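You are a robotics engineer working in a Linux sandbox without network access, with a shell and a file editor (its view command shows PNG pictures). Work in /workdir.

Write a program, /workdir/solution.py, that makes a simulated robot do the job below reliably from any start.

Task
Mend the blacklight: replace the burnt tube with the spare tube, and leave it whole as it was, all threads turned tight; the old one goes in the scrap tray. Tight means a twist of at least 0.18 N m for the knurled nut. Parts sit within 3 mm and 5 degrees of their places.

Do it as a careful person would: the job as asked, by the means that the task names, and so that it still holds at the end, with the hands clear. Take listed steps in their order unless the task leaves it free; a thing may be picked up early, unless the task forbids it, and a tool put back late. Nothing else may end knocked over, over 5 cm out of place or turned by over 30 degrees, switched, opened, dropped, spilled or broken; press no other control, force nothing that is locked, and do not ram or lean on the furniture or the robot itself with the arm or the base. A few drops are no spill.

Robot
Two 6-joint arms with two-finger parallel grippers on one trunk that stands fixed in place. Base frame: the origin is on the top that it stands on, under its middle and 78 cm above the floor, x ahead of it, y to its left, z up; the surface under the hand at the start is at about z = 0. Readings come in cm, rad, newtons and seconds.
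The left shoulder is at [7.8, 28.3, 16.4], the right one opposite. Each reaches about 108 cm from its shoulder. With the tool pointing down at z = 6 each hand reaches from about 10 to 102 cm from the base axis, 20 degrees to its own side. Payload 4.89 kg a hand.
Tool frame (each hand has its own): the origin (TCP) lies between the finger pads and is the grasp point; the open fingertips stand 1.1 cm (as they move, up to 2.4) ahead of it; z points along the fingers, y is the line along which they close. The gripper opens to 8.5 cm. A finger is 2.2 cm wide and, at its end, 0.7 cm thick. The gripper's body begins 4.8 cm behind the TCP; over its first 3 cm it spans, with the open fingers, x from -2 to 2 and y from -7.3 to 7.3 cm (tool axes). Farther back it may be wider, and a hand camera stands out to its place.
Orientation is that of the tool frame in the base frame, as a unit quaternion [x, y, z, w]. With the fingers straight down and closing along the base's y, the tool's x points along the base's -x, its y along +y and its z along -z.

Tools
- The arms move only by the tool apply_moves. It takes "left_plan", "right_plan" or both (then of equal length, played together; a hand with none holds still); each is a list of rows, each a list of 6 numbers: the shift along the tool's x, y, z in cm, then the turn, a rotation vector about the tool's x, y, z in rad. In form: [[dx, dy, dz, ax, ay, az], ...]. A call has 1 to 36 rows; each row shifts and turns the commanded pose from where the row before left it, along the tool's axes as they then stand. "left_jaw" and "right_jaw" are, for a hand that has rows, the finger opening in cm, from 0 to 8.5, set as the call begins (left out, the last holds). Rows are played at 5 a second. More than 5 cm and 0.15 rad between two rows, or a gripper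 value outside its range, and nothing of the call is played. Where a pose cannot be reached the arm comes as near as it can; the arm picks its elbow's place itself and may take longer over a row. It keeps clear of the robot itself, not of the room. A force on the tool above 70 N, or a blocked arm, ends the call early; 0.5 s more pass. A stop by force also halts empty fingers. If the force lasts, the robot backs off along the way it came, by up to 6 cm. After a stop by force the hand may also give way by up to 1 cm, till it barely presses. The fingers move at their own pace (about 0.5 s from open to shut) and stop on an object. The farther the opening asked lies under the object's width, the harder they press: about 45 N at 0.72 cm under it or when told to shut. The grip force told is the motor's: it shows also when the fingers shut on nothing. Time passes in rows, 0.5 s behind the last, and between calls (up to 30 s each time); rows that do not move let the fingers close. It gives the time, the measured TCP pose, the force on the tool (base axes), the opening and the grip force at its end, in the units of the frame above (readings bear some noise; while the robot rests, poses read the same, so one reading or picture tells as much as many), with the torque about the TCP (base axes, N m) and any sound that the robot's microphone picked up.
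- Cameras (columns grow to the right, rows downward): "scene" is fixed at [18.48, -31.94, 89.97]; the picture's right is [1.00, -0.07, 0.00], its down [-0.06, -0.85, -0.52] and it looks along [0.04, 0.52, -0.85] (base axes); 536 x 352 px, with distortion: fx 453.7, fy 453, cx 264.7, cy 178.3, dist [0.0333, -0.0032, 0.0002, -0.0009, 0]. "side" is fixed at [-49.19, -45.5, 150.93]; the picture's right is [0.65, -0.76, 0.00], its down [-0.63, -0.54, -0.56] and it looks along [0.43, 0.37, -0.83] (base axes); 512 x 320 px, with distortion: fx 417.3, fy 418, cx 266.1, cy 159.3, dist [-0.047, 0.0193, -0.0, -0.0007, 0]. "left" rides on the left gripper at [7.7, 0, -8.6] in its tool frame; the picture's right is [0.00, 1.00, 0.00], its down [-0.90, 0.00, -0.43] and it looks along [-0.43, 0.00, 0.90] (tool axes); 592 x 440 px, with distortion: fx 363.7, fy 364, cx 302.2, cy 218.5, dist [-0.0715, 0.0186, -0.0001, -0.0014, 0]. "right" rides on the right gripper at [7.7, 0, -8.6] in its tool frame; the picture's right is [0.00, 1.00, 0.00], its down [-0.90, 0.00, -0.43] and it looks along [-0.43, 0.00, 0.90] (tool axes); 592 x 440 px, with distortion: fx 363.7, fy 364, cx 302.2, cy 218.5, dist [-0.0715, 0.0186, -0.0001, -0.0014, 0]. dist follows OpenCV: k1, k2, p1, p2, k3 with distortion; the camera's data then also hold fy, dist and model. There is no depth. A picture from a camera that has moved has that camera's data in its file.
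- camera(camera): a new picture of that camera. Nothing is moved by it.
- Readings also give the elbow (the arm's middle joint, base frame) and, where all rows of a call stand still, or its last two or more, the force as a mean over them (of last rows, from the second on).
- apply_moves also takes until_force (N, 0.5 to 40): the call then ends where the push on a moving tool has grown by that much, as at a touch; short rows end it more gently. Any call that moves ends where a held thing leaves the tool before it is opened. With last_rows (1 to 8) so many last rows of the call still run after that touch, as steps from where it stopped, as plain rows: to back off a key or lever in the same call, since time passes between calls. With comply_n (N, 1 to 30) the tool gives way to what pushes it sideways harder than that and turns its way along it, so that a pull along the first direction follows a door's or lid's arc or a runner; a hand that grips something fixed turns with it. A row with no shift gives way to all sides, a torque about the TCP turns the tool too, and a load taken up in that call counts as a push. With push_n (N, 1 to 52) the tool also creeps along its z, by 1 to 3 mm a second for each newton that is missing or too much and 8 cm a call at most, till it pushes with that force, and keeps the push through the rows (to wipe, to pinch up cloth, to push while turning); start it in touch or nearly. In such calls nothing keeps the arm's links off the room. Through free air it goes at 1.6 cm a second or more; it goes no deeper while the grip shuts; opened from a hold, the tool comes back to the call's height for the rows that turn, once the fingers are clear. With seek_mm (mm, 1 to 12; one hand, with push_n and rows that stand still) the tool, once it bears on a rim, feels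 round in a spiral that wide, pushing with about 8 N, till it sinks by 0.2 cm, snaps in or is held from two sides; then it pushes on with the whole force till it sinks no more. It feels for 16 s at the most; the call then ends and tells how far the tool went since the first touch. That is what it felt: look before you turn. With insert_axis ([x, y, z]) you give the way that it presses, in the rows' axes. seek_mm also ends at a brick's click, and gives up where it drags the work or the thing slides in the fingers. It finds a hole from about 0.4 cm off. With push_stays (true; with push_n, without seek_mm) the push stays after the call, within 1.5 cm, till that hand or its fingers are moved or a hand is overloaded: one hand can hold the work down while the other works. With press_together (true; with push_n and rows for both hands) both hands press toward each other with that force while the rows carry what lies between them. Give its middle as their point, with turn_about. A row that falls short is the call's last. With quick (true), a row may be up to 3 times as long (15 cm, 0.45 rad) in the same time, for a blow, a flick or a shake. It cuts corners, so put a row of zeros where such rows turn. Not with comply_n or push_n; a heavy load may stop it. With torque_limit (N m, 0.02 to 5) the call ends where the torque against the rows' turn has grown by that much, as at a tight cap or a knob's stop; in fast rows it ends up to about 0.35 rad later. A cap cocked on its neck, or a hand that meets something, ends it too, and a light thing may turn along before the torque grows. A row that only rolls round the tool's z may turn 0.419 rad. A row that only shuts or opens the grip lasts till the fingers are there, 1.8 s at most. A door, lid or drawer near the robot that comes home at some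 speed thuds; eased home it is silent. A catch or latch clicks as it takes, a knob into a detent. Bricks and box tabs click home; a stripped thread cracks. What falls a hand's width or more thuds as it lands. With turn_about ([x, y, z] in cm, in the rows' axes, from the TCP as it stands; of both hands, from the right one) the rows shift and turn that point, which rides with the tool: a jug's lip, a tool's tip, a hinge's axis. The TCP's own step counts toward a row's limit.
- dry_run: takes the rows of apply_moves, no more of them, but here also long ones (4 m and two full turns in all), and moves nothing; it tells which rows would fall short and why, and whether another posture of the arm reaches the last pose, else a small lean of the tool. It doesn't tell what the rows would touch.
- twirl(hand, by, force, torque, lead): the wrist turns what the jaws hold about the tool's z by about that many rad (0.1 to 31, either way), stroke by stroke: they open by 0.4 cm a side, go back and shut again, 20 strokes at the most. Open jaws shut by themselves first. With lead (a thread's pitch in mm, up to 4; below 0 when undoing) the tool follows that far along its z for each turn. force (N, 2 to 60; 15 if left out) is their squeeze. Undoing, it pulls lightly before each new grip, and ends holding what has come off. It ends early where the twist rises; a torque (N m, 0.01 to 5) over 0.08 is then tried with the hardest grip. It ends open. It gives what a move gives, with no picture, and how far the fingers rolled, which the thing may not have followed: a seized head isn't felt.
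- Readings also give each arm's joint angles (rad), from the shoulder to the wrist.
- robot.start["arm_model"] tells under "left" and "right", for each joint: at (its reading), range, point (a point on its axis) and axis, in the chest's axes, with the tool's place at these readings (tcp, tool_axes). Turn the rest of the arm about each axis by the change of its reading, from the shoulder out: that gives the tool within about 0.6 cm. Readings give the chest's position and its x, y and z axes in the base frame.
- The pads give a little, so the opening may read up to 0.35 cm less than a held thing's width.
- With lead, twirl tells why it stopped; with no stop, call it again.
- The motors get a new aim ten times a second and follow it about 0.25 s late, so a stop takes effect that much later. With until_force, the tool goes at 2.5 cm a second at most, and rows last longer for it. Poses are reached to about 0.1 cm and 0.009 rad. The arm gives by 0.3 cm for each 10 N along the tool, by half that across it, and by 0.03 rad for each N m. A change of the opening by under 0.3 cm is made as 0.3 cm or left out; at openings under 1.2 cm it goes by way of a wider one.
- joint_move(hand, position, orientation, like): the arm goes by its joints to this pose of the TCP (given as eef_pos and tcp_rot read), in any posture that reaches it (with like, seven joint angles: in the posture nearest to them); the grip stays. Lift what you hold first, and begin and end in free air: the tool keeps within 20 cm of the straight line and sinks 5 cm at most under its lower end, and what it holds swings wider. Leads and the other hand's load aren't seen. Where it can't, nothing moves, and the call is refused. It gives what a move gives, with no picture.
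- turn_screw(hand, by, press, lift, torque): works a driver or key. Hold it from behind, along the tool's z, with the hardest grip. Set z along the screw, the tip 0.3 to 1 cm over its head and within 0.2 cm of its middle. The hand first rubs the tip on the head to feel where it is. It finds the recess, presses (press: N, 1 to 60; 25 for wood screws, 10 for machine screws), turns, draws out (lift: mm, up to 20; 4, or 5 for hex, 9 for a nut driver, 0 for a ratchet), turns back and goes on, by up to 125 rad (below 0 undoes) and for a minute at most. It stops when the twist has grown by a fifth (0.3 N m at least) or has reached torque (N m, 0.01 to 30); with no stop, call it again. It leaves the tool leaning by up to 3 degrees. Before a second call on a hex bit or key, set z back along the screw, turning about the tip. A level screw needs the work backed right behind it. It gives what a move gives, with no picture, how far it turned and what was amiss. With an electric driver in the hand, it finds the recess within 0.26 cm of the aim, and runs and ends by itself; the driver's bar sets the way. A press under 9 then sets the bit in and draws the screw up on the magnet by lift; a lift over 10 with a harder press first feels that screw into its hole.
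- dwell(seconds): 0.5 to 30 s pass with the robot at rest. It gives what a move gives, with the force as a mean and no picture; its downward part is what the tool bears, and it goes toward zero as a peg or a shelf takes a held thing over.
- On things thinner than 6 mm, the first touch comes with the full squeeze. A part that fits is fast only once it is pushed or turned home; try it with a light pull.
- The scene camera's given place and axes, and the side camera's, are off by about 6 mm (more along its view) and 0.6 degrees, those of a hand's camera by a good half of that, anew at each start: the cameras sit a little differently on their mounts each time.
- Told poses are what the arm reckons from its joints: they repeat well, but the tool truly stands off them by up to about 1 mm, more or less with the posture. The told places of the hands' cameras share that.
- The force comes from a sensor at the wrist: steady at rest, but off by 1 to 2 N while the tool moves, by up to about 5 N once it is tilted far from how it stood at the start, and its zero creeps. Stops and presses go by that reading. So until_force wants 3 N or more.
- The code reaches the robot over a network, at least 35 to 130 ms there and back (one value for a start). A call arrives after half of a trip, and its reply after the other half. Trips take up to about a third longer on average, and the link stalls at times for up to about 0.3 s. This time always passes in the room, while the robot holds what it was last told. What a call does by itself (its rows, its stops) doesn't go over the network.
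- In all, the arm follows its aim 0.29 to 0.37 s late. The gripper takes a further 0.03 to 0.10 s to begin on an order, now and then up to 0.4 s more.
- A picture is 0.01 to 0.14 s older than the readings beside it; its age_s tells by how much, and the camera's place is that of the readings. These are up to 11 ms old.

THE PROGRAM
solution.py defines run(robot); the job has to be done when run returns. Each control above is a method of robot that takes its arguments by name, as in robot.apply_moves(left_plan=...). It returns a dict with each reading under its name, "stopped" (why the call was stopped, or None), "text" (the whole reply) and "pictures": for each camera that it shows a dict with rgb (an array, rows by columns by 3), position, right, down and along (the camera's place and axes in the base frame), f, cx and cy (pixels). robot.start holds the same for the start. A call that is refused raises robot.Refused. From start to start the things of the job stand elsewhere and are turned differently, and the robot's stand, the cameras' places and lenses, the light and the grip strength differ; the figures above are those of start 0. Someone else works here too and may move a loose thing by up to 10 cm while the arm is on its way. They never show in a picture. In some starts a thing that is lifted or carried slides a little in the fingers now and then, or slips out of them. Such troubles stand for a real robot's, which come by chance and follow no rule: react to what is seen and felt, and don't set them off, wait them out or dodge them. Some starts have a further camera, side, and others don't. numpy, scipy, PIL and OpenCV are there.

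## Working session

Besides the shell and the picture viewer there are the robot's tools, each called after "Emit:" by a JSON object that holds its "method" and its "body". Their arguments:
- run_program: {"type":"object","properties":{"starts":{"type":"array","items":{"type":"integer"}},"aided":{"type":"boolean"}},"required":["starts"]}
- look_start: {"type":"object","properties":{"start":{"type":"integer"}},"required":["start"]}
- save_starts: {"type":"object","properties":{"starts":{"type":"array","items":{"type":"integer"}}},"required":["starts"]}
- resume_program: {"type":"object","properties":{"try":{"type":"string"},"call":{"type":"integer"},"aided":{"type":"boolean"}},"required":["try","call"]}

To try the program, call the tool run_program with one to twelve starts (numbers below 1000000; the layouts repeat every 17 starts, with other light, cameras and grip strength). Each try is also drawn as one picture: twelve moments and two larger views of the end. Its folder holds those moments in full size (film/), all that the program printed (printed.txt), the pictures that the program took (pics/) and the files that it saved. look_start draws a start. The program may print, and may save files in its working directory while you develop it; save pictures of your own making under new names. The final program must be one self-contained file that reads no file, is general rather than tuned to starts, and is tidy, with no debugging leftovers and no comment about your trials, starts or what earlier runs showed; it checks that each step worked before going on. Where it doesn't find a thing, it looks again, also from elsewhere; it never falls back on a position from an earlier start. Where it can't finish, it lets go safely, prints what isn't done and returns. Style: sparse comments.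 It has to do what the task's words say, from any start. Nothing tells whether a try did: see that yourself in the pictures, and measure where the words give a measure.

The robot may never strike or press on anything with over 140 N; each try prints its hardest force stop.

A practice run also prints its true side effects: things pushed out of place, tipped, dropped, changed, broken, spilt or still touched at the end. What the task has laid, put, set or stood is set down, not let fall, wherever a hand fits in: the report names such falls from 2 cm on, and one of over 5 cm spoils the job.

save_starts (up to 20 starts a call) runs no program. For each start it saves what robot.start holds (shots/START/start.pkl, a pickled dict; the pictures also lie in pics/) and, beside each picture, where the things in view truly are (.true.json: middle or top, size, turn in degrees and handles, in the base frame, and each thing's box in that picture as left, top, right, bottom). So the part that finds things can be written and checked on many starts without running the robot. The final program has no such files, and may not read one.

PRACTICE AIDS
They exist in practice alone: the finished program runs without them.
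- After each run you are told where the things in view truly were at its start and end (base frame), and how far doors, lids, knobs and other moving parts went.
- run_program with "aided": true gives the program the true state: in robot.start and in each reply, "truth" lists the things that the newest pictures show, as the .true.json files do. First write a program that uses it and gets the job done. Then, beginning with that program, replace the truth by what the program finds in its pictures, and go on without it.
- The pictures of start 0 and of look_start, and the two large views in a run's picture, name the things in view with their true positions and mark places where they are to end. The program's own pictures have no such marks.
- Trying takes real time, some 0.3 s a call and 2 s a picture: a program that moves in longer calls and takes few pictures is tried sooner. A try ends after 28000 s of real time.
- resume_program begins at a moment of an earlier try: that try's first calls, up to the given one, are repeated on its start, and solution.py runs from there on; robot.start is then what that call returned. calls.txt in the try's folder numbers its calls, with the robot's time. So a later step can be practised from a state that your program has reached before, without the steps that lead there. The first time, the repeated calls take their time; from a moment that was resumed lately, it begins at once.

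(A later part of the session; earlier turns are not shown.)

View /workdir/v/d.png

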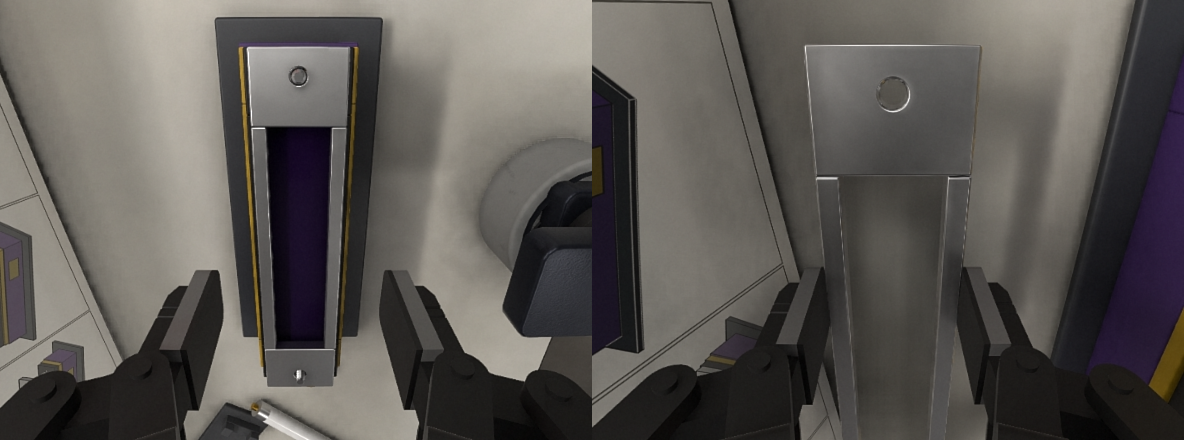

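```bash
cd /workdir && ls && wc -l src/*.py && cat build.py && cat src/a_motion.py src/b_view.py
```

```text
__pycache__
build.py
ds.py
lg
lv.py
m1.py
mont.py
mounts.pkl
pics
runs
shots
showtruth.py
sl.py
solution.py
src
src_015
start0
t1.py
t10.py
t11.py
t12.py
t13.py
t14.py
t15.py
t16.py
t17.py
t18.py
t19.py
t2.py
t20.py
t21.py
t22.py
t3.py
t4.py
t5.py
t6.py
t7.py
t8.py
t9.py
v
vh.py
xlib.py
  257 src/a_motion.py
  199 src/aided.py
  127 src/b_view.py
  211 src/c_shapes.py
  162 src/d_match.py
  245 src/e_bench.py
   32 src/exp1.py
  408 src/f_hands.py
  341 src/g_job.py
   80 src/h_dev.py
 2062 total
import sys,re
dev='dev' in sys.argv
files=['a_motion','b_view','c_shapes','d_match','e_bench','f_hands','g_job']+(['h_dev'] if dev else [])
s=''.join(open(f'/workdir/src/{f}.py').read().rstrip('\n')+'\n' for f in files)
if dev: s+='\nFUZZ, FUZZ_SEED = %s, %d\n'%next(((dict(zip(('plate','nut','tube'),map(float,a[5:].split(',')[:3]))),int(a.split(',')[3])) for a in sys.argv if a.startswith('fuzz=')),(None,0))
if not dev: s=''.join(l for l in s.splitlines(True) if not l.rstrip().endswith('# DEV'))
compile(s,'solution.py','exec')
open('/workdir/solution.py','w').write(s); print(len(s.splitlines()),'lines')
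"""Replaces the blacklight's burnt tube: nuts and plates off, tubes swapped, plates and nuts on, nuts tight.

Things are found by fitting their shapes to the hand cameras' pictures. Lengths are in cm; poses are 4x4 matrices.
"""
from collections import namedtuple
from itertools import product

import cv2
import numpy as np
from scipy.ndimage import map_coordinates, maximum_filter
from scipy.spatial import cKDTree
from scipy.spatial.transform import Rotation

PI = np.pi
UP = np.array([0.0, 0.0, 1.0])


class Trouble(Exception):
    """A step of the job could not be done."""


# ---------------------------------------------------------------- geometry

def wrap(angle):
    return (angle + PI) % (2 * PI) - PI


def turn(vector):
    return Rotation.from_rotvec(vector).as_matrix()


def rotvec(matrix):
    return Rotation.from_matrix(matrix).as_rotvec()


def norm(vector):
    return float(np.linalg.norm(vector))


def ray(yaw):
    return np.array([np.cos(yaw), np.sin(yaw), 0.0])


def frame(position=(0, 0, 0), axes=np.eye(3)):
    pose = np.eye(4)
    pose[:3, :3], pose[:3, 3] = axes, position
    return pose


def flat(x, y, z, yaw):
    return frame([x, y, z], turn([0, 0, yaw]))


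def down(x, y, z, yaw):
    """Tool pose with the fingers down and the camera on the side that yaw points to."""
    return frame([x, y, z], turn([0, 0, yaw]) @ np.diag([1.0, -1.0, -1.0]))


def yaw_of(pose):
    return float(np.arctan2(pose[1, 0], pose[0, 0]))


def shifted(pose, shift):
    return frame(pose[:3, 3] + shift, pose[:3, :3])


def at_height(pose, z):
    return shifted(pose, UP * (z - pose[2, 3]))


def carry(pose, points):
    return np.asarray(points, float) @ pose[:3, :3].T + pose[:3, 3]


def inverse(pose):
    return np.linalg.inv(pose)


def fingertip(opening):
    """How far the fingertips stand ahead of the TCP."""
    return float(np.sqrt(5.7 ** 2 - (opening / 2 - 0.5) ** 2) - 3.22)


# ---------------------------------------------------------------- arms

ROW_CM, ROW_RAD, ROLL_RAD, ROLL_MAX = 4.8, 0.145, 0.416, 2.9
UPPER_ARM, FOREARM, WRIST_LINK, TOOL_LENGTH, SIDE_OFFSET = 42.5, 39.2, 10.0, 24.2, 13.4
STILL = [0.0] * 6


def row_between(a, b):
    step = inverse(a) @ b
    return [float(v) for v in (*step[:3, 3], *rotvec(step[:3, :3]))]


class Arm:
    """Moves one arm through poses of the base frame; aim is the pose last commanded."""

    def __init__(self, robot, name):
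        self.robot, self.name = robot, name
        self.side = 1 if name == "right" else -1
        axis = robot.start["arm_model"][name]["point"][0]
        self.base = np.add(robot.start["chest position"], axis)
        self.reply = robot.start
        self.aim = self.pose

    def reading(self, key):
        return self.reply[f"{self.name}_{key}"]

    @property
    def pose(self):
        return frame(self.reading("eef_pos"), Rotation.from_quat(self.reading("tcp_rot")).as_matrix())

    @property
    def opening(self):
        return self.reading("opening")

    @property
    def force(self):
        return np.array(self.reply.get(f"{self.name}_mean force", self.reading("contact_force")))

    def heard(self, sound):
        return any(line.startswith("heard") and sound in line for line in self.reply["text"].split("\n"))

    def posture(self, pose):
        """Base joint, wrist roll, and the span from shoulder to wrist, for a tool pose."""
        wrist = pose[:3, 3] - TOOL_LENGTH * pose[:3, 2] - self.base
        radius = max(np.hypot(wrist[0], wrist[1]), SIDE_OFFSET)
        heading = np.arctan2(wrist[1], wrist[0]) - self.side * np.arcsin(SIDE_OFFSET / radius)
        link = np.cross(pose[:3, 2], ray(heading + PI / 2))
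        link /= norm(link)
        roll = np.arctan2(-pose[:3, 0] @ np.cross(pose[:3, 2], link), -pose[:3, 0] @ link)
        inner = wrist - WRIST_LINK * link
        span = np.hypot(inner @ ray(heading), inner[2])
        return self.side * wrap(heading), self.side * roll, span, inner @ ray(heading)

    def within_reach(self, pose):
        _, roll, span, ahead = self.posture(pose)
        return abs(roll) < ROLL_MAX + 0.06 and 16.5 < span < UPPER_ARM + FOREARM - 2.5 and ahead > 5

    def line(self, a, b, step):
        """Poses from a to b, turning the way round that the wrist allows."""
        (base_a, roll_a, *_), (base_b, roll_b, *_) = self.posture(a), self.posture(b)
        swing = wrap(yaw_of(b) - yaw_of(a))
        needed = self.side * (wrap(base_b - base_a) - (roll_b - roll_a))
        swing += 2 * PI * round((needed - swing) / (2 * PI))
        lean = rotvec((turn(UP * swing) @ a[:3, :3]).T @ b[:3, :3])
        shift = b[:3, 3] - a[:3, 3]
        count = int(max(1, np.ceil(norm(shift) / step), np.ceil(norm(lean) / ROW_RAD)))
        poses = []
        if abs(swing) + norm(lean) > count * ROW_RAD:
            if a[2, 2] < -0.9999 and norm(lean) < 0.02:
                rest = swing - np.sign(swing) * count * (ROW_RAD - norm(lean) / count)
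                rolls = int(np.ceil(abs(rest) / ROLL_RAD))
                poses = [a @ frame(axes=turn(-UP * rest * i / rolls)) for i in range(1, rolls + 1)]
                a, swing = poses[-1], swing - rest
                lean = rotvec((turn(UP * swing) @ a[:3, :3]).T @ b[:3, :3])
            else:
                count = int(np.ceil((abs(swing) + norm(lean)) / ROW_RAD))
        for t in np.arange(1, count + 1) / count:
            poses.append(frame(a[:3, 3] + t * shift, turn(UP * swing * t) @ a[:3, :3] @ turn(lean * t)))
        return poses

    def path(self, waypoints, step=ROW_CM):
        poses = [self.aim]
        for goal in waypoints:
            poses += self.line(poses[-1], goal, step)
        return poses[1:]

    def play(self, poses, jaw=None, **options):
        """Plays the poses as rows; False if the call ended before the last one."""
        for first in range(0, len(poses), 36):
            part = [self.aim] + poses[first:first + 36]
            rows = [np.round(row_between(a, b), 6).tolist() for a, b in zip(part, part[1:])]
            call = {f"{self.name}_plan": rows, **options}
            if jaw is not None:
                call[f"{self.name}_jaw"] = float(np.clip(jaw, 0, 8.5))
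            self.reply = self.robot.apply_moves(**call)
            self.aim, pose = part[-1], self.pose
            miss = row_between(self.aim, pose)
            if self.reply["stopped"] or "out of reach" in self.reply["text"] or norm(miss[:3]) > 0.8:
                self.aim = self.nearest_on(part, pose)
                return False
            if norm(self.force) < 2.5:
                self.aim = self.aim @ frame(0.2 * np.array(miss[:3]), turn(0.2 * np.array(miss[3:])))
        return True

    @staticmethod
    def nearest_on(poses, pose):
        """Where the commanded pose lies after a call that ended early."""
        weight = np.array([1, 1, 1, 5, 5, 5])
        best, gap = pose, 0.35
        for a, b in zip(poses, poses[1:]):
            row, got = np.array(row_between(a, b)), np.array(row_between(a, pose))
            t = np.clip((row * weight) @ (got * weight) / max(norm(row * weight) ** 2, 1e-9), 0, 1)
            if norm((got - t * row) * weight) < gap:
                best, gap = a @ frame(t * row[:3], turn(t * row[3:])), norm((got - t * row) * weight)
        return best

    def go(self, *waypoints, jaw=None, step=ROW_CM, settle=1, **options):
        return self.play(self.path(waypoints, step) + [waypoints[-1]] * settle, jaw, **options)

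    def touch(self, goal, force=4.0, step=0.4):
        """A slow move that ends at a touch; True if it touched."""
        return not self.play(self.path([goal], step), until_force=force)

    def grip(self, opening):
        self.play([self.aim], opening)

    def can_go(self, *waypoints):
        if not all(self.within_reach(pose) for pose in waypoints):
            return False
        poses = [self.aim] + self.path(waypoints)
        keep = np.unique(np.linspace(0, len(poses) - 1, min(len(poses), 37)).round().astype(int))
        rows = [row_between(poses[i], poses[j]) for i, j in zip(keep, keep[1:])]
        return "fall short" not in self.robot.dry_run(**{f"{self.name}_plan": rows})["text"]

    def around_base(self, base, reach, z, roll):
        heading = self.side * base
        x, y, _ = self.base + reach * ray(heading) + SIDE_OFFSET * ray(heading + self.side * PI / 2)
        return down(x, y, z, PI + heading - self.side * roll)

    def polar(self, pose):
        base, roll, _, ahead = self.posture(pose)
        return np.array([base, ahead + WRIST_LINK, pose[2, 3], roll])

    def swing(self, *goals):
        """Moves with the fingers down along arcs round the arm's own base."""
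        start, poses = self.polar(self.aim), [self.aim]
        for goal in goals:
            count = 1 + int(norm(np.subtract(goal, start) * [8, 0.25, 0.25, 3]))
            for t in np.arange(1, count + 1) / count:
                poses += self.line(poses[-1], self.around_base(*(start + t * (goal - start))), ROW_CM)
            start = np.array(goal, float)
        return self.play(poses[1:])

    def park(self):
        """Folds the arm high up with its shoulder turned away from the work."""
        if self.aim[2, 3] < 36:
            self.go(at_height(self.aim, 36), settle=0)
        base, _, _, roll = self.polar(self.aim)
        self.swing(np.array([base, 22, 60, roll]), np.array([2.36, 22, 60, np.clip(roll + 2.36 - base, -2, 2.5)]))

    def come_to(self, pose):
        """From far or from the parking place to a pose high over the work."""
        if self.aim[2, 3] < 36:
            self.go(at_height(self.aim, 36), settle=0)
        now, goal = self.polar(self.aim), self.polar(pose)
        if now[0] > 2:
            self.swing(np.array([goal[0], 22, 60, goal[3]]), goal)
        return self.go(pose)

    def stroke(self, angle, advance=0.0, jaw=None, rate=ROLL_RAD, **options):
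        """Rolls about the tool's z, after the fingers have reached jaw."""
        count = int(np.ceil(abs(angle) / rate))
        poses = [self.aim @ frame(UP * advance * t, turn(UP * angle * t)) for t in np.arange(count + 1) / count]
        return self.play(poses if jaw is not None else poses[1:], jaw, **options)


# ---------------------------------------------------------------- pictures

def box(x, y, z):
    """A box as its low and high corner; each side is a half width or a range."""
    return np.array([side if np.ndim(side) else (-side, side) for side in (x, y, z)], float).T


def corners(solid):
    return np.array([[solid[i, 0], solid[j, 1], solid[k, 2]] for i in (0, 1) for j in (0, 1) for k in (0, 1)])


def fingers(opening):
    """Boxes round the fingers, their links and the gripper's body, in the tool frame."""
    tip, gap = fingertip(opening), opening / 2
    solids = [box(2.2, 6.0, (-6.0, -4.8))]
    for side in (-1, 1):
        solids.append(box(1.15, sorted([side * gap, side * (gap + 0.8)]), (tip - 3.9, tip)))
        solids.append(box(1.0, sorted([side * gap, side * (gap + 1.5)]), (tip - 4.5, tip - 0.8)))
        solids.append(box(1.7, sorted([side * (gap - 0.3), side * (gap + 3.4)]), (-5.5, tip - 3.9)))
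    return solids


class View:
    """One picture with its camera, its edges and its colours."""

    def __init__(self, picture, mount):
        axes = Rotation.from_matrix(np.column_stack([picture[k] for k in ("right", "down", "along")]))
        self.told = frame(picture["position"], axes.as_matrix())
        self.camera = self.told @ mount
        self.focal = np.array([picture["f"], picture.get("fy", picture["f"])])
        self.centre = np.array([picture["cx"], picture["cy"]])
        self.lens = picture.get("dist", np.zeros(5))
        self.rgb = cv2.GaussianBlur(np.asarray(picture["rgb"], np.float32), (0, 0), 0.9)
        self.clear = np.zeros(self.rgb.shape[:2], np.uint8)
        self.clear[3:-3, 3:-3] = 1
        self.fields = {}
        self.find_edges()
        self.find_colours()

    def find_edges(self):
        level = np.log(self.rgb + 14)
        gx, gy = (cv2.Sobel(level, cv2.CV_32F, *order, scale=0.125) for order in ((1, 0), (0, 1)))
        slope = np.sqrt((gx * gx + gy * gy).mean(2))
        angle = 0.5 * np.arctan2(2 * (gx * gy).sum(2), (gx * gx - gy * gy).sum(2))
        noise = float(np.median(slope))
        floor = 0.006 + 1.5 * noise * np.sqrt(140 / (self.rgb.mean(2) + 14))
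        rows, columns = np.nonzero((slope > floor) & (self.clear > 0))
        spot, angle, peak = np.column_stack([columns, rows]), angle[rows, columns], slope[rows, columns]
        normal = np.column_stack([np.cos(angle), np.sin(angle)])
        before, after = (self.sample(slope, spot + side * normal) for side in (-1, 1))
        ridge = (peak > before) & (peak >= after)
        offset = 0.5 * (before - after)[ridge] / (before - 2 * peak + after)[ridge]
        self.edges = spot[ridge] + offset[:, None] * normal[ridge]
        self.slants = np.exp(2j * angle[ridge])
        self.strengths = np.clip(peak / floor[rows, columns] - 0.8, 0, 1)[ridge]
        self.tree = cKDTree(self.key(self.edges, self.slants))
        self.smooth = slope < floor + 0.025

    def find_colours(self):
        grey = np.median(self.rgb[:260][self.rgb[:260].mean(2) > np.percentile(self.rgb[:260].mean(2), 55)], 0)
        r, g, b = np.moveaxis(np.log((self.rgb + 8) / (grey + 8)), 2, 0)
        light = (r + g + b) / 3
        stripes = cv2.morphologyEx(light, cv2.MORPH_TOPHAT, cv2.getStructuringElement(cv2.MORPH_ELLIPSE, (23, 23)))

        def over(value, level, width):
            return np.clip((value - level) / width + 0.5, 0, 1)

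        plain = 1 - over(np.maximum(abs(r - g), abs(b - g)), 0.22, 0.15)
        self.colours = {
            "yellow": over(g - b + 0.2 * over(self.rgb[..., 0], 240, 20), 0.38, 0.2) * (1 - over(r - g, 0.68, 0.2)),
            "red": over(r - g, 0.65, 0.25) * (1 - over(g - b, 0.4, 0.25)) * over(r - b, 0.4, 0.2),
            "purple": over(b - g, 0.3, 0.2) * over(b - r, 0.05, 0.1),
            "dark": plain * (1 - over(light, -0.6, 0.3)),
            "pale": plain * over(light, -0.75, 0.3),
            "bare": plain * self.smooth,
            "white": plain * over(light, -0.2, 0.2),
            "stripe": plain * over(light, -0.3, 0.2) * over(stripes, 0.14, 0.16),
        }
        self.colours["glass"] = np.maximum(self.colours["purple"], over(light, 0.2, 0.2))  # or its glare

    @staticmethod
    def key(pixels, slants):
        return np.column_stack([pixels, 3.5 * slants.real, 3.5 * slants.imag])

    @staticmethod
    def sample(image, pixels):
        return map_coordinates(image, [pixels[..., 1], pixels[..., 0]], order=1)

    def pick(self, image, pixels):
        """The nearest pixels' values; the rim of every such image is empty."""
        height, width = image.shape
        return image[np.clip(pixels[..., 1] + 0.5, 0, height - 1).astype(int),
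                     np.clip(pixels[..., 0] + 0.5, 0, width - 1).astype(int)]

    def project(self, points):
        local = (points - self.camera[:3, 3]) @ self.camera[:3, :3]
        depth = np.maximum(local[..., 2], 0.5)
        x, y = np.clip(local[..., 0] / depth, -1.5, 1.5), np.clip(local[..., 1] / depth, -1.5, 1.5)
        k1, k2, p1, p2, _ = self.lens
        r2 = x * x + y * y
        gain = 1 + r2 * (k1 + k2 * r2)
        u = x * gain + 2 * p1 * x * y + p2 * (r2 + 2 * x * x)
        v = y * gain + 2 * p2 * x * y + p1 * (r2 + 2 * y * y)
        return np.stack([u, v], -1) * self.focal + self.centre

    def hide(self, pose, solids):
        """Leaves out what these boxes cover."""
        for solid in solids:
            hull = cv2.convexHull(self.project(carry(pose, corners(solid))).round().astype(np.int32))
            cv2.fillConvexPoly(self.clear, hull, 0)
            cv2.polylines(self.clear, [hull], True, 0, 5)
        self.fields = {}

    def field(self, blur):
        """For each pixel, the slant of the edges near it, as a complex number no larger than 1."""
        if blur not in self.fields:
            image = np.zeros((*self.clear.shape, 2), np.float32)
            column, row = self.edges.round().astype(int).T
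            spacing = np.sqrt(2 / (1 + abs(self.slants.real)))
            value = self.slants * self.strengths / np.sqrt(spacing) * self.clear[row, column]
            image[row, column] = np.column_stack([value.real, value.imag])
            image = cv2.GaussianBlur(image, (0, 0), blur) * (2.5 * blur)
            slants = image[..., 0] + 1j * image[..., 1]
            self.fields[blur] = (slants / np.maximum(abs(slants), 1) * self.clear).astype(np.complex64)
        return self.fields[blur]
```

```bash
cd /workdir && cat src/c_shapes.py src/d_match.py
```

```text
# ---------------------------------------------------------------- the things of the job

class Shape:
    """A thing's edges as points, its colours as spots, and the boxes that hide them. x is its length.

    bulk is what the fingers keep clear of; least is the share of edges and colour that a true fit has.
    """

    def __init__(self, name, length, width, height, least=(0.52, 0.75)):
        self.name, self.size, self.least = name, np.array([length, width, height]), least
        self.width, self.height, self.top = width, height, height / 2
        self.edges, self.solids, self.spots = np.zeros((0, 10)), [], {}
        self.bulk, self.afar = self.solids, self

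    def add(self, points, tangents, facing=0.0, radius=0.0):
        """An edge with a radius is a cylinder's outline; one with a facing shows from that side only."""
        rows = np.zeros((len(points), 10))
        rows[:, :3], rows[:, 3:6], rows[:, 6:9], rows[:, 9] = points, tangents, facing, radius
        self.edges = np.vstack([self.edges, rows])

    def line(self, a, b, radius=0.0):
        step = np.subtract(b, a)
        count = int(2 + 4 * np.sqrt(norm(step)))
        self.add(a + np.outer((np.arange(count) + 0.5) / count, step), step / norm(step), radius=radius)

    def rod(self, a, b, radius):
        self.line(a, b, radius)
        self.line(a, b, -radius)

    def ring(self, centre, radius, axis=UP, outer=False):
        first = np.roll(axis, 1)
        angles = np.linspace(0, 2 * PI, int(10 + 14 * radius), endpoint=False)[:, None]
        out = np.cos(angles) * first + np.sin(angles) * np.cross(axis, first)
        self.add(centre + radius * out, np.cross(axis, out), out if outer else 0.0)

    def rectangle(self, x, y, z):
        for side in (-1, 1):
            self.line((-x, side * y, z), (x, side * y, z))
            self.line((side * x, -y, z), (side * x, y, z))

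    def paint(self, colour, xs, ys, z):
        spots = [(x, y, z) for x in {*xs, *np.negative(xs)} for y in {*ys, *np.negative(ys)}]
        self.spots[colour] = np.array([*self.spots.get(colour, []), *spots], float)

    def include(self, part, centre, with_edges):
        if with_edges:
            self.edges = np.vstack([self.edges, part.edges + [*centre, *[0] * 7]])
        self.solids += [solid + centre for solid in part.solids]
        for colour, spots in part.spots.items():
            self.spots[colour] = np.array([*self.spots.get(colour, []), *(spots + centre)])

    def seen(self, points, eye):
        """Which of these points no box of the thing hides from the eye."""
        shown = np.ones(len(points), bool)
        for low, high in self.solids:
            with np.errstate(divide="ignore", invalid="ignore"):
                a, b = (low + 0.04 - points) / (eye - points), (high - 0.04 - points) / (eye - points)
            shown &= np.maximum(np.minimum(a, b).max(1), 0) >= np.maximum(a, b).min(1)
        return shown

    def outline(self, eye):
        """Points and tangents of the edges that show from the eye, given in the thing's frame."""
        points, tangents, facing, radius = np.split(self.edges, [3, 6, 9], axis=1)
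        aside = np.cross(tangents, eye - points)
        points = points + radius * aside / (np.linalg.norm(aside, axis=1, keepdims=True) + 1e-9)
        shown = ((facing * (eye - points)).sum(1) >= 0) & self.seen(points, eye)
        return points[shown], tangents[shown]


def frame_shape(name, length, width, height, window, rail, colour):
    shape = Shape(name, length, width, height)
    end, half, top = shape.size / 2
    for z in (top, -top):
        shape.rectangle(end, half, z)
    for side in (-1, 1):
        shape.line((side * window, -half, top), (side * window, half, top))
        shape.line((-window, side * (half - rail), top), (window, side * (half - rail), top))
        shape.solids.append(box(sorted([side * window, side * end]), half, top))
        shape.solids.append(box(end, sorted([side * half, side * (half - rail)]), top))
    shape.paint(colour, (8.1, 9.6), (half - 1.2, half - 0.5), top)
    shape.paint(colour, (1.5, 4.5), (half - rail / 2,), top)
    return shape


def plate_shape(name, *figures):
    shape = frame_shape(name, 2 * PLATE_END, *figures)
    for side in (-1, 1):
        shape.ring((side * STUD_X, 0, shape.top), 0.41)
    return shape


def tube_shape(name, colour):
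    shape = Shape(name, 14.6, 1.6, 1.6, least=(0.45, 0.52))
    shape.top, shape.bulk = 0.0, [box(7.3, 0.8, 0.8)]
    shape.rod((-6.8, 0, 0), (0, 0, 0), 0.8)
    shape.rod((0, 0, 0), (6.8, 0, 0), 0.8)
    for side in (-1, 1):
        shape.rod((side * 6.85, 0, 0), (side * 7.3, 0, 0), 0.23)
        shape.line((side * 7.3, -0.15, 0.15), (side * 7.3, 0.15, 0.15))
        for x in (5.6, 6.8):
            shape.ring((side * x, 0, 0), 0.8, ray(0), outer=True)
    shape.solids.append(box(6.8, 0.55, 0.55))
    shape.paint("yellow", (7.0, 7.15), (0,), 0.1)
    shape.paint(colour, (0.7, 2.1, 3.5), (0,), 0.55)
    shape.afar = distant_tube_shape(name)
    return shape


def distant_tube_shape(name):
    shape = Shape(name, 14.6, 1.6, 1.6, least=(0.45, 0.87))
    shape.top = 0.0
    shape.rod((-5.6, 0, 0), (0, 0, 0), 0.78)
    shape.rod((0, 0, 0), (5.6, 0, 0), 0.78)
    shape.paint("stripe", (0.5, 1.5, 2.5, 3.5, 4.5, 5.3), (0, 0.3), 0.4)
    return shape


def nut_shape():
    shape = Shape("knurled nut", 2.6, 2.6, 1.6)
    shape.bulk = [box(1.2, 1.2, 0.8)]
    shape.ring((0, 0, 0.79), 1.23)
    shape.ring((0, 0, 0.8), 0.3)
    shape.ring((0, 0, -0.62), 1.22, outer=True)
    shape.rod((0, 0, -0.6), (0, 0, 0.7), 1.27)
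    shape.solids.append(box(0.9, 0.9, 0.75))
    shape.paint("yellow", (0.3, 0.7), (0.7,), 0.8)
    return shape


def tipped_nut_shape():
    """A nut that stands on its rim, with its axis along x."""
    shape = Shape("knurled nut", 1.6, 2.6, 2.56, least=(0.5, 0.75))
    shape.top, shape.bulk = 0.0, [box(0.8, 1.2, 1.2)]
    shape.rod((-0.6, 0, 0), (0.6, 0, 0), 1.27)
    for side in (-1, 1):
        shape.ring((side * 0.76, 0, 0), 1.2, ray(0))
    shape.solids.append(box(0.72, 0.95, 0.95))
    shape.paint("yellow", (0.35,), (0.2, 0.6), 1.1)
    return shape


def leaflet_shape():
    """The leaflet that leans back behind the work; its lower row of pictures is what shows."""
    shape = Shape("leaflet", 42.0, 19.3, 26.5, least=(0.52, 0.35))
    slope = np.radians(62)

    def on_sheet(x, up):
        return np.array([x, up * np.cos(slope) - shape.width / 2, up * np.sin(slope)])

    for left, right, up in ((-21, 21, 0.1), (-20.2, 20.2, 0.85), (10.6, 19.7, 4.9), (10.6, 19.7, 8.9)):
        shape.line(on_sheet(left, up), on_sheet(right, up))
    for x, low, high in (*((10.1 * k, 0.85, 12) for k in range(-2, 3)), (10.6, 4.9, 8.9), (19.7, 4.9, 8.9)):
        shape.line(on_sheet(x, low), on_sheet(x, high))
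    shape.spots["purple"] = np.array([on_sheet(*spot) for spot in ((3.5, 7.2), (7.6, 6.0), (14, 6.8), (16, 6.8))])
    shape.spots["dark"] = np.array([on_sheet(x, up) for x in (12, 15, 18) for up in (5.2, 8.6)])
    levels = (0, 1, 2, 3, 4.5, 6, 8, 10, 13, 16, 20, 26.5)
    shape.bulk = [box(21, (low / np.tan(slope) - shape.width / 2, shape.width / 2), (0, high))
                  for low, high in zip(levels, levels[1:])]
    return shape


def tray_shape():
    shape = Shape("scrap tray", 21.0, 10.0, 2.6, least=(0.35, 0.9))
    shape.rectangle(10.5, 5.0, 1.3)
    shape.rectangle(10.1, 4.6, 1.3)
    for side in (-1, 1):
        shape.solids.append(box(sorted([side * 10.1, side * 10.5]), 5.0, 1.3))
        shape.solids.append(box(10.5, sorted([side * 4.6, side * 5.0]), 1.3))
    shape.solids.append(box(10.5, 5.0, (-1.3, TRAY_FLOOR - 1.3)))
    shape.paint("red", (1, 3, 5, 7, 9.3), (1.8, 3.8), 1.3)
    return shape


def foot_shape():
    """The lamp's foot plate alone, whatever lies on the lamp. Its origin is on the table."""
    shape = Shape("blacklight", 23.6, 9.6, 7.7, least=(0.5, 0.4))
    for z in (0.1, BASE_TOP):
        shape.rectangle(11.78, 4.78, z)
    shape.solids.append(box(11.8, 4.8, (0, BASE_TOP)))
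    shape.solids += [box(end * STUD_X + np.array([-0.3, 0.3]), 0.3, (0, STUD_TOP)) for end in (-1, 1)]
    shape.paint("dark", (2, 6, 11), (4.0,), BASE_TOP)
    shape.top = BASE_TOP
    return shape


def lamp_shape(plates=(), nuts=(), loose_edges=False):
    """The lamp with these plates on it and nuts at these ends."""
    shape = foot_shape()
    for part in (HOUSING, *plates):
        shape.include(part, UP * (shape.top + part.top), loose_edges or not plates)
        shape.top += part.height
    for end in nuts:
        shape.include(NUT, np.array([end * STUD_X, 0, shape.top + NUT.top]), loose_edges)
    return shape


PLATE_END, STUD_X, STUD_TOP, BASE_TOP, HOUSING_TOP, TUBE_Z, TRAY_FLOOR = 10.2, 9.0, 7.7, 0.8, 4.6, 3.2, 0.4
HOUSING = frame_shape("housing", 20.72, 5.78, HOUSING_TOP - BASE_TOP, 7.78, 0.38, "purple")
GUARD = plate_shape("tube guard", 5.6, 0.8, 7.6, 0.6, "yellow")
GUARD.solids += [box((x - 0.15, x + 0.15), 2.2, 0.15) for x in range(-6, 7, 2)]
PANE = plate_shape("filter pane", 5.0, 0.9, 7.2, 0.6, "dark")
PANE.paint("glass", (1, 3.5, 6), (0.9,), 0.2)
PANE.solids.append(box(7.2, 2.0, 0.15))
BEZEL = plate_shape("lamp bezel", 4.4, 0.8, 6.8, 0.7, "pale")
PLATES = (GUARD, PANE, BEZEL)
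BURNT, SPARE = TUBES = tube_shape("burnt tube", "pale"), tube_shape("spare tube", "white")
NUT, TIPPED_NUT = NUTS = nut_shape(), tipped_nut_shape()
TRAY, LEAFLET, FOOT = tray_shape(), leaflet_shape(), foot_shape()
FOOT.solids.append(box(10.4, 2.9, (BASE_TOP, 7.1)))


# ---------------------------------------------------------------- matching shapes to pictures

Match = namedtuple("Match", "shape pose edges colour shown score good")
RANDOM = np.random.default_rng(0)


def moved(pose, steps):
    """The pose after steps of six numbers (shift, turn) in its own axes."""
    steps = np.asarray(steps, float)
    change = np.tile(np.eye(4), (*steps.shape[:-1], 1, 1))
    change[..., :3, :3], change[..., :3, 3] = turn(steps[..., 3:]), steps[..., :3]
    return pose @ change


def draw(view, poses, points, tangents=None):
    """Pixels of a thing's points at these poses, and the edges' normals there as complex numbers."""
    axes = np.swapaxes(poses[..., :3, :3], -1, -2)
    placed = points @ axes + poses[..., None, :3, 3]
    pixels = view.project(placed)
    if tangents is None:
        return pixels
    along = view.project(placed + 0.05 * tangents @ axes) - pixels
    normals = along[..., 1] - 1j * along[..., 0]
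    return pixels, normals / (abs(normals) + 1e-9)


def eye_in(view, pose):
    return carry(inverse(pose), view.camera[:3, 3])


def colour_fit(view, shape, poses, eye):
    shares = []
    for colour, spots in shape.spots.items():
        pixels = draw(view, poses, spots[shape.seen(spots, eye)])
        clear = view.pick(view.clear, pixels)
        shares.append(((view.pick(view.colours[colour], pixels) * clear).sum(-1) + 0.25) / (clear.sum(-1) + 0.5))
    return np.mean(shares, 0)


def rate(view, shape, poses, blur):
    """How well each of many nearby poses suits the picture."""
    eye = eye_in(view, poses[0])
    points, tangents = shape.outline(eye)
    thin = 1 + int(len(points) * blur / 400)
    pixels, normals = draw(view, poses, points[::thin], tangents[::thin])
    agree = (view.pick(view.field(blur), pixels) * np.conj(normals * normals)).real
    shown = view.pick(view.clear, pixels).mean(-1)
    merit = agree.mean(-1) + shown * (0.5 * colour_fit(view, shape, poses, eye) - 0.45)
    return merit / max(shown.max(), 0.2)


def pair_edges(view, shape, pose, reach):
    """The shape's points that have an edge of like slant within reach, with that edge."""
    points, tangents = shape.outline(eye_in(view, pose))
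    pixels, normals = draw(view, pose, points, tangents)
    clear = view.pick(view.clear, pixels) > 0
    gap, index = view.tree.query(view.key(pixels, normals * normals), distance_upper_bound=reach + 1.2)
    found = clear & np.isfinite(gap)
    return points[found], view.edges[index[found]], normals[found], clear


def misses(view, pose, points, edges, normals):
    offsets = draw(view, pose, points) - edges
    return offsets[:, 0] * normals.real + offsets[:, 1] * normals.imag


def solve(residuals, steps, spread):
    """Robust least squares for steps that are expected within spread; a spread of 0 holds one."""
    free = np.flatnonzero(spread)
    for _ in range(3):
        now = residuals(steps)
        slopes = np.column_stack([(residuals(steps + 1e-4 * np.eye(len(steps))[i]) - now) / 1e-4 for i in free])
        weighted = slopes.T * 0.3 / (1 + (now / 0.8) ** 2)
        pull = 1 / np.square(spread)[free]
        steps = steps.copy()
        steps[free] -= np.linalg.solve(weighted @ slopes + np.diag(pull), weighted @ now + pull * steps[free])
    return steps


def judge(view, shape, pose):
    *pairs, clear = pair_edges(view, shape, pose, 1.0)
    edges = np.exp(-0.5 * (misses(view, pose, *pairs) / 1.1) ** 2).sum() / max(clear.sum(), 15)
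    colour = float(colour_fit(view, shape, pose, eye_in(view, pose)))
    shown = float(clear.mean()) if len(clear) else 0.0
    good = edges > shape.least[0] and colour > shape.least[1] and shown > 0.12
    return Match(shape, pose, edges, colour, shown, shown * (edges + 0.5 * colour - 0.5), good)


def settle(view, shape, pose, spread, steps=np.zeros(6)):
    """Draws the shape onto the nearest edges."""
    for reach in (2.0, 1.3, 1.0):
        pairs = pair_edges(view, shape, moved(pose, steps), reach)[:3]
        steps = solve(lambda trial: misses(view, moved(pose, trial), *pairs), steps, spread)
    return judge(view, shape, moved(pose, steps))


def locate(view, shape, pose, spread, tries=1200):
    """The best fit of the shape near a pose; spread is the doubt along and about its own axes."""
    spread = np.asarray(spread, float)
    best, scatter = np.zeros((1, 6)), spread
    for blur, keep in ((4.0, 30), (2.5, 16), (1.5, 8), (1.0, 8)):
        steps = np.vstack([best, best[RANDOM.integers(len(best), size=tries)]])
        steps[len(best):] += RANDOM.normal(size=(tries, 6)) * scatter * RANDOM.uniform(0.2, 1.2, (tries, 1))
        rating = rate(view, shape, moved(pose, steps), blur) - 0.004 * ((steps / (spread + 1e-9)) ** 2).sum(1)
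        best, scatter, tries = steps[np.argsort(-rating)[:keep]], 0.4 * scatter, max(500, tries // 2)
    fits = [settle(view, shape, pose, spread, steps) for steps in (np.zeros(6), *best[::3])]
    return max(fits, key=lambda fit: fit.score)


def scan(view, shape, z, centre, reach, count=4, cell=0.3):
    """Likely level poses of the shape with its origin at height z, from a top view of the picture."""
    half = int((reach + shape.size[0] / 2) / cell)
    ticks = np.arange(-half, half + 1) * cell
    grid = np.stack(np.meshgrid(centre[0] + ticks, centre[1] + ticks, [z + shape.top], indexing="ij"), -1)[:, :, 0]
    pixels = view.project(grid)
    slants, clear = view.pick(view.field(2.0), pixels), view.pick(view.clear, pixels)
    normals = np.sqrt(slants)
    dx, dy = (normals.real * step[..., 0] + normals.imag * step[..., 1] for step in np.gradient(pixels, axis=(0, 1)))
    slants = abs(slants) * np.exp(2j * np.arctan2(dy, dx))
    points, tangents = shape.outline(UP * 1e3)
    level = (abs(points[:, 2] - shape.top) < 0.85) & (abs(tangents[:, 2]) < 0.6)
    points, headings = points[level], np.arctan2(tangents[level, 1], tangents[level, 0])
    layers = [slants.real, slants.imag] + [view.pick(view.colours[c], pixels) * clear for c in shape.spots]
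    span = int(shape.size[0] * 0.56 / cell) + 1

    def response(layer, spots, weights, yaw):
        kernel = np.zeros((2 * span + 1,) * 2, np.float32)
        np.add.at(kernel, tuple((spots @ turn(UP * yaw).T / cell + span).round().astype(int).T[:2]), weights)
        return cv2.filter2D(np.float32(layer), -1, kernel / len(spots), borderType=cv2.BORDER_CONSTANT)

    yaws = [0.0] if shape.size[0] == shape.width else np.arange(0, PI, PI / 60)
    scores = []
    for yaw in yaws:
        wanted = -np.exp(2j * (headings + yaw))
        scores.append(response(layers[0], points, wanted.real, yaw) + response(layers[1], points, wanted.imag, yaw))
        for layer, spots in zip(layers[2:], shape.spots.values()):
            scores[-1] += response(layer, spots, 0.5 / len(shape.spots), yaw)
    best, which = np.max(scores, 0), np.argmax(scores, 0)
    best[np.linalg.norm(grid[..., :2] - centre[:2], axis=2) > reach] = 0
    peaks = np.argwhere((best == maximum_filter(best, 7)) & (best > 0.25))
    peaks = sorted(map(tuple, peaks), key=lambda peak: -best[peak])[:count]
    return [flat(*grid[peak][:2], z, yaws[which[peak]]) for peak in peaks]


def calibrate(views, shape, pose, mount):
    """The camera's true seat on the hand and the shape's true pose, from views from several sides."""
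    def seen_at(view, steps):
        return view.camera @ inverse(moved(view.told @ mount, steps[:6])) @ moved(pose, steps[6:])

    spread = np.array([0.45, 0.45, 0.6, 0.007, 0.007, 0.007, 1, 1, 0, 0, 0, 0.05])
    starts = [locate(view, shape, pose, [0.5, 0.5, 0.3, 0.004, 0.004, 0.015]).pose for view in views]
    steps = np.zeros(12)
    for reach in (1.0, 2.0, 1.3, 1.0):
        pairs = [pair_edges(view, shape, start, reach)[:3] for view, start in zip(views, starts)]
        for _ in range(2):
            steps = solve(lambda trial: np.concatenate(
                [misses(view, seen_at(view, trial), *pair) for view, pair in zip(views, pairs)]), steps, spread)
        starts = [seen_at(view, steps) for view in views]
    worst = min(judge(view, shape, start).edges for view, start in zip(views, starts))
    return moved(mount, steps[:6]), moved(pose, steps[6:]), worst
```

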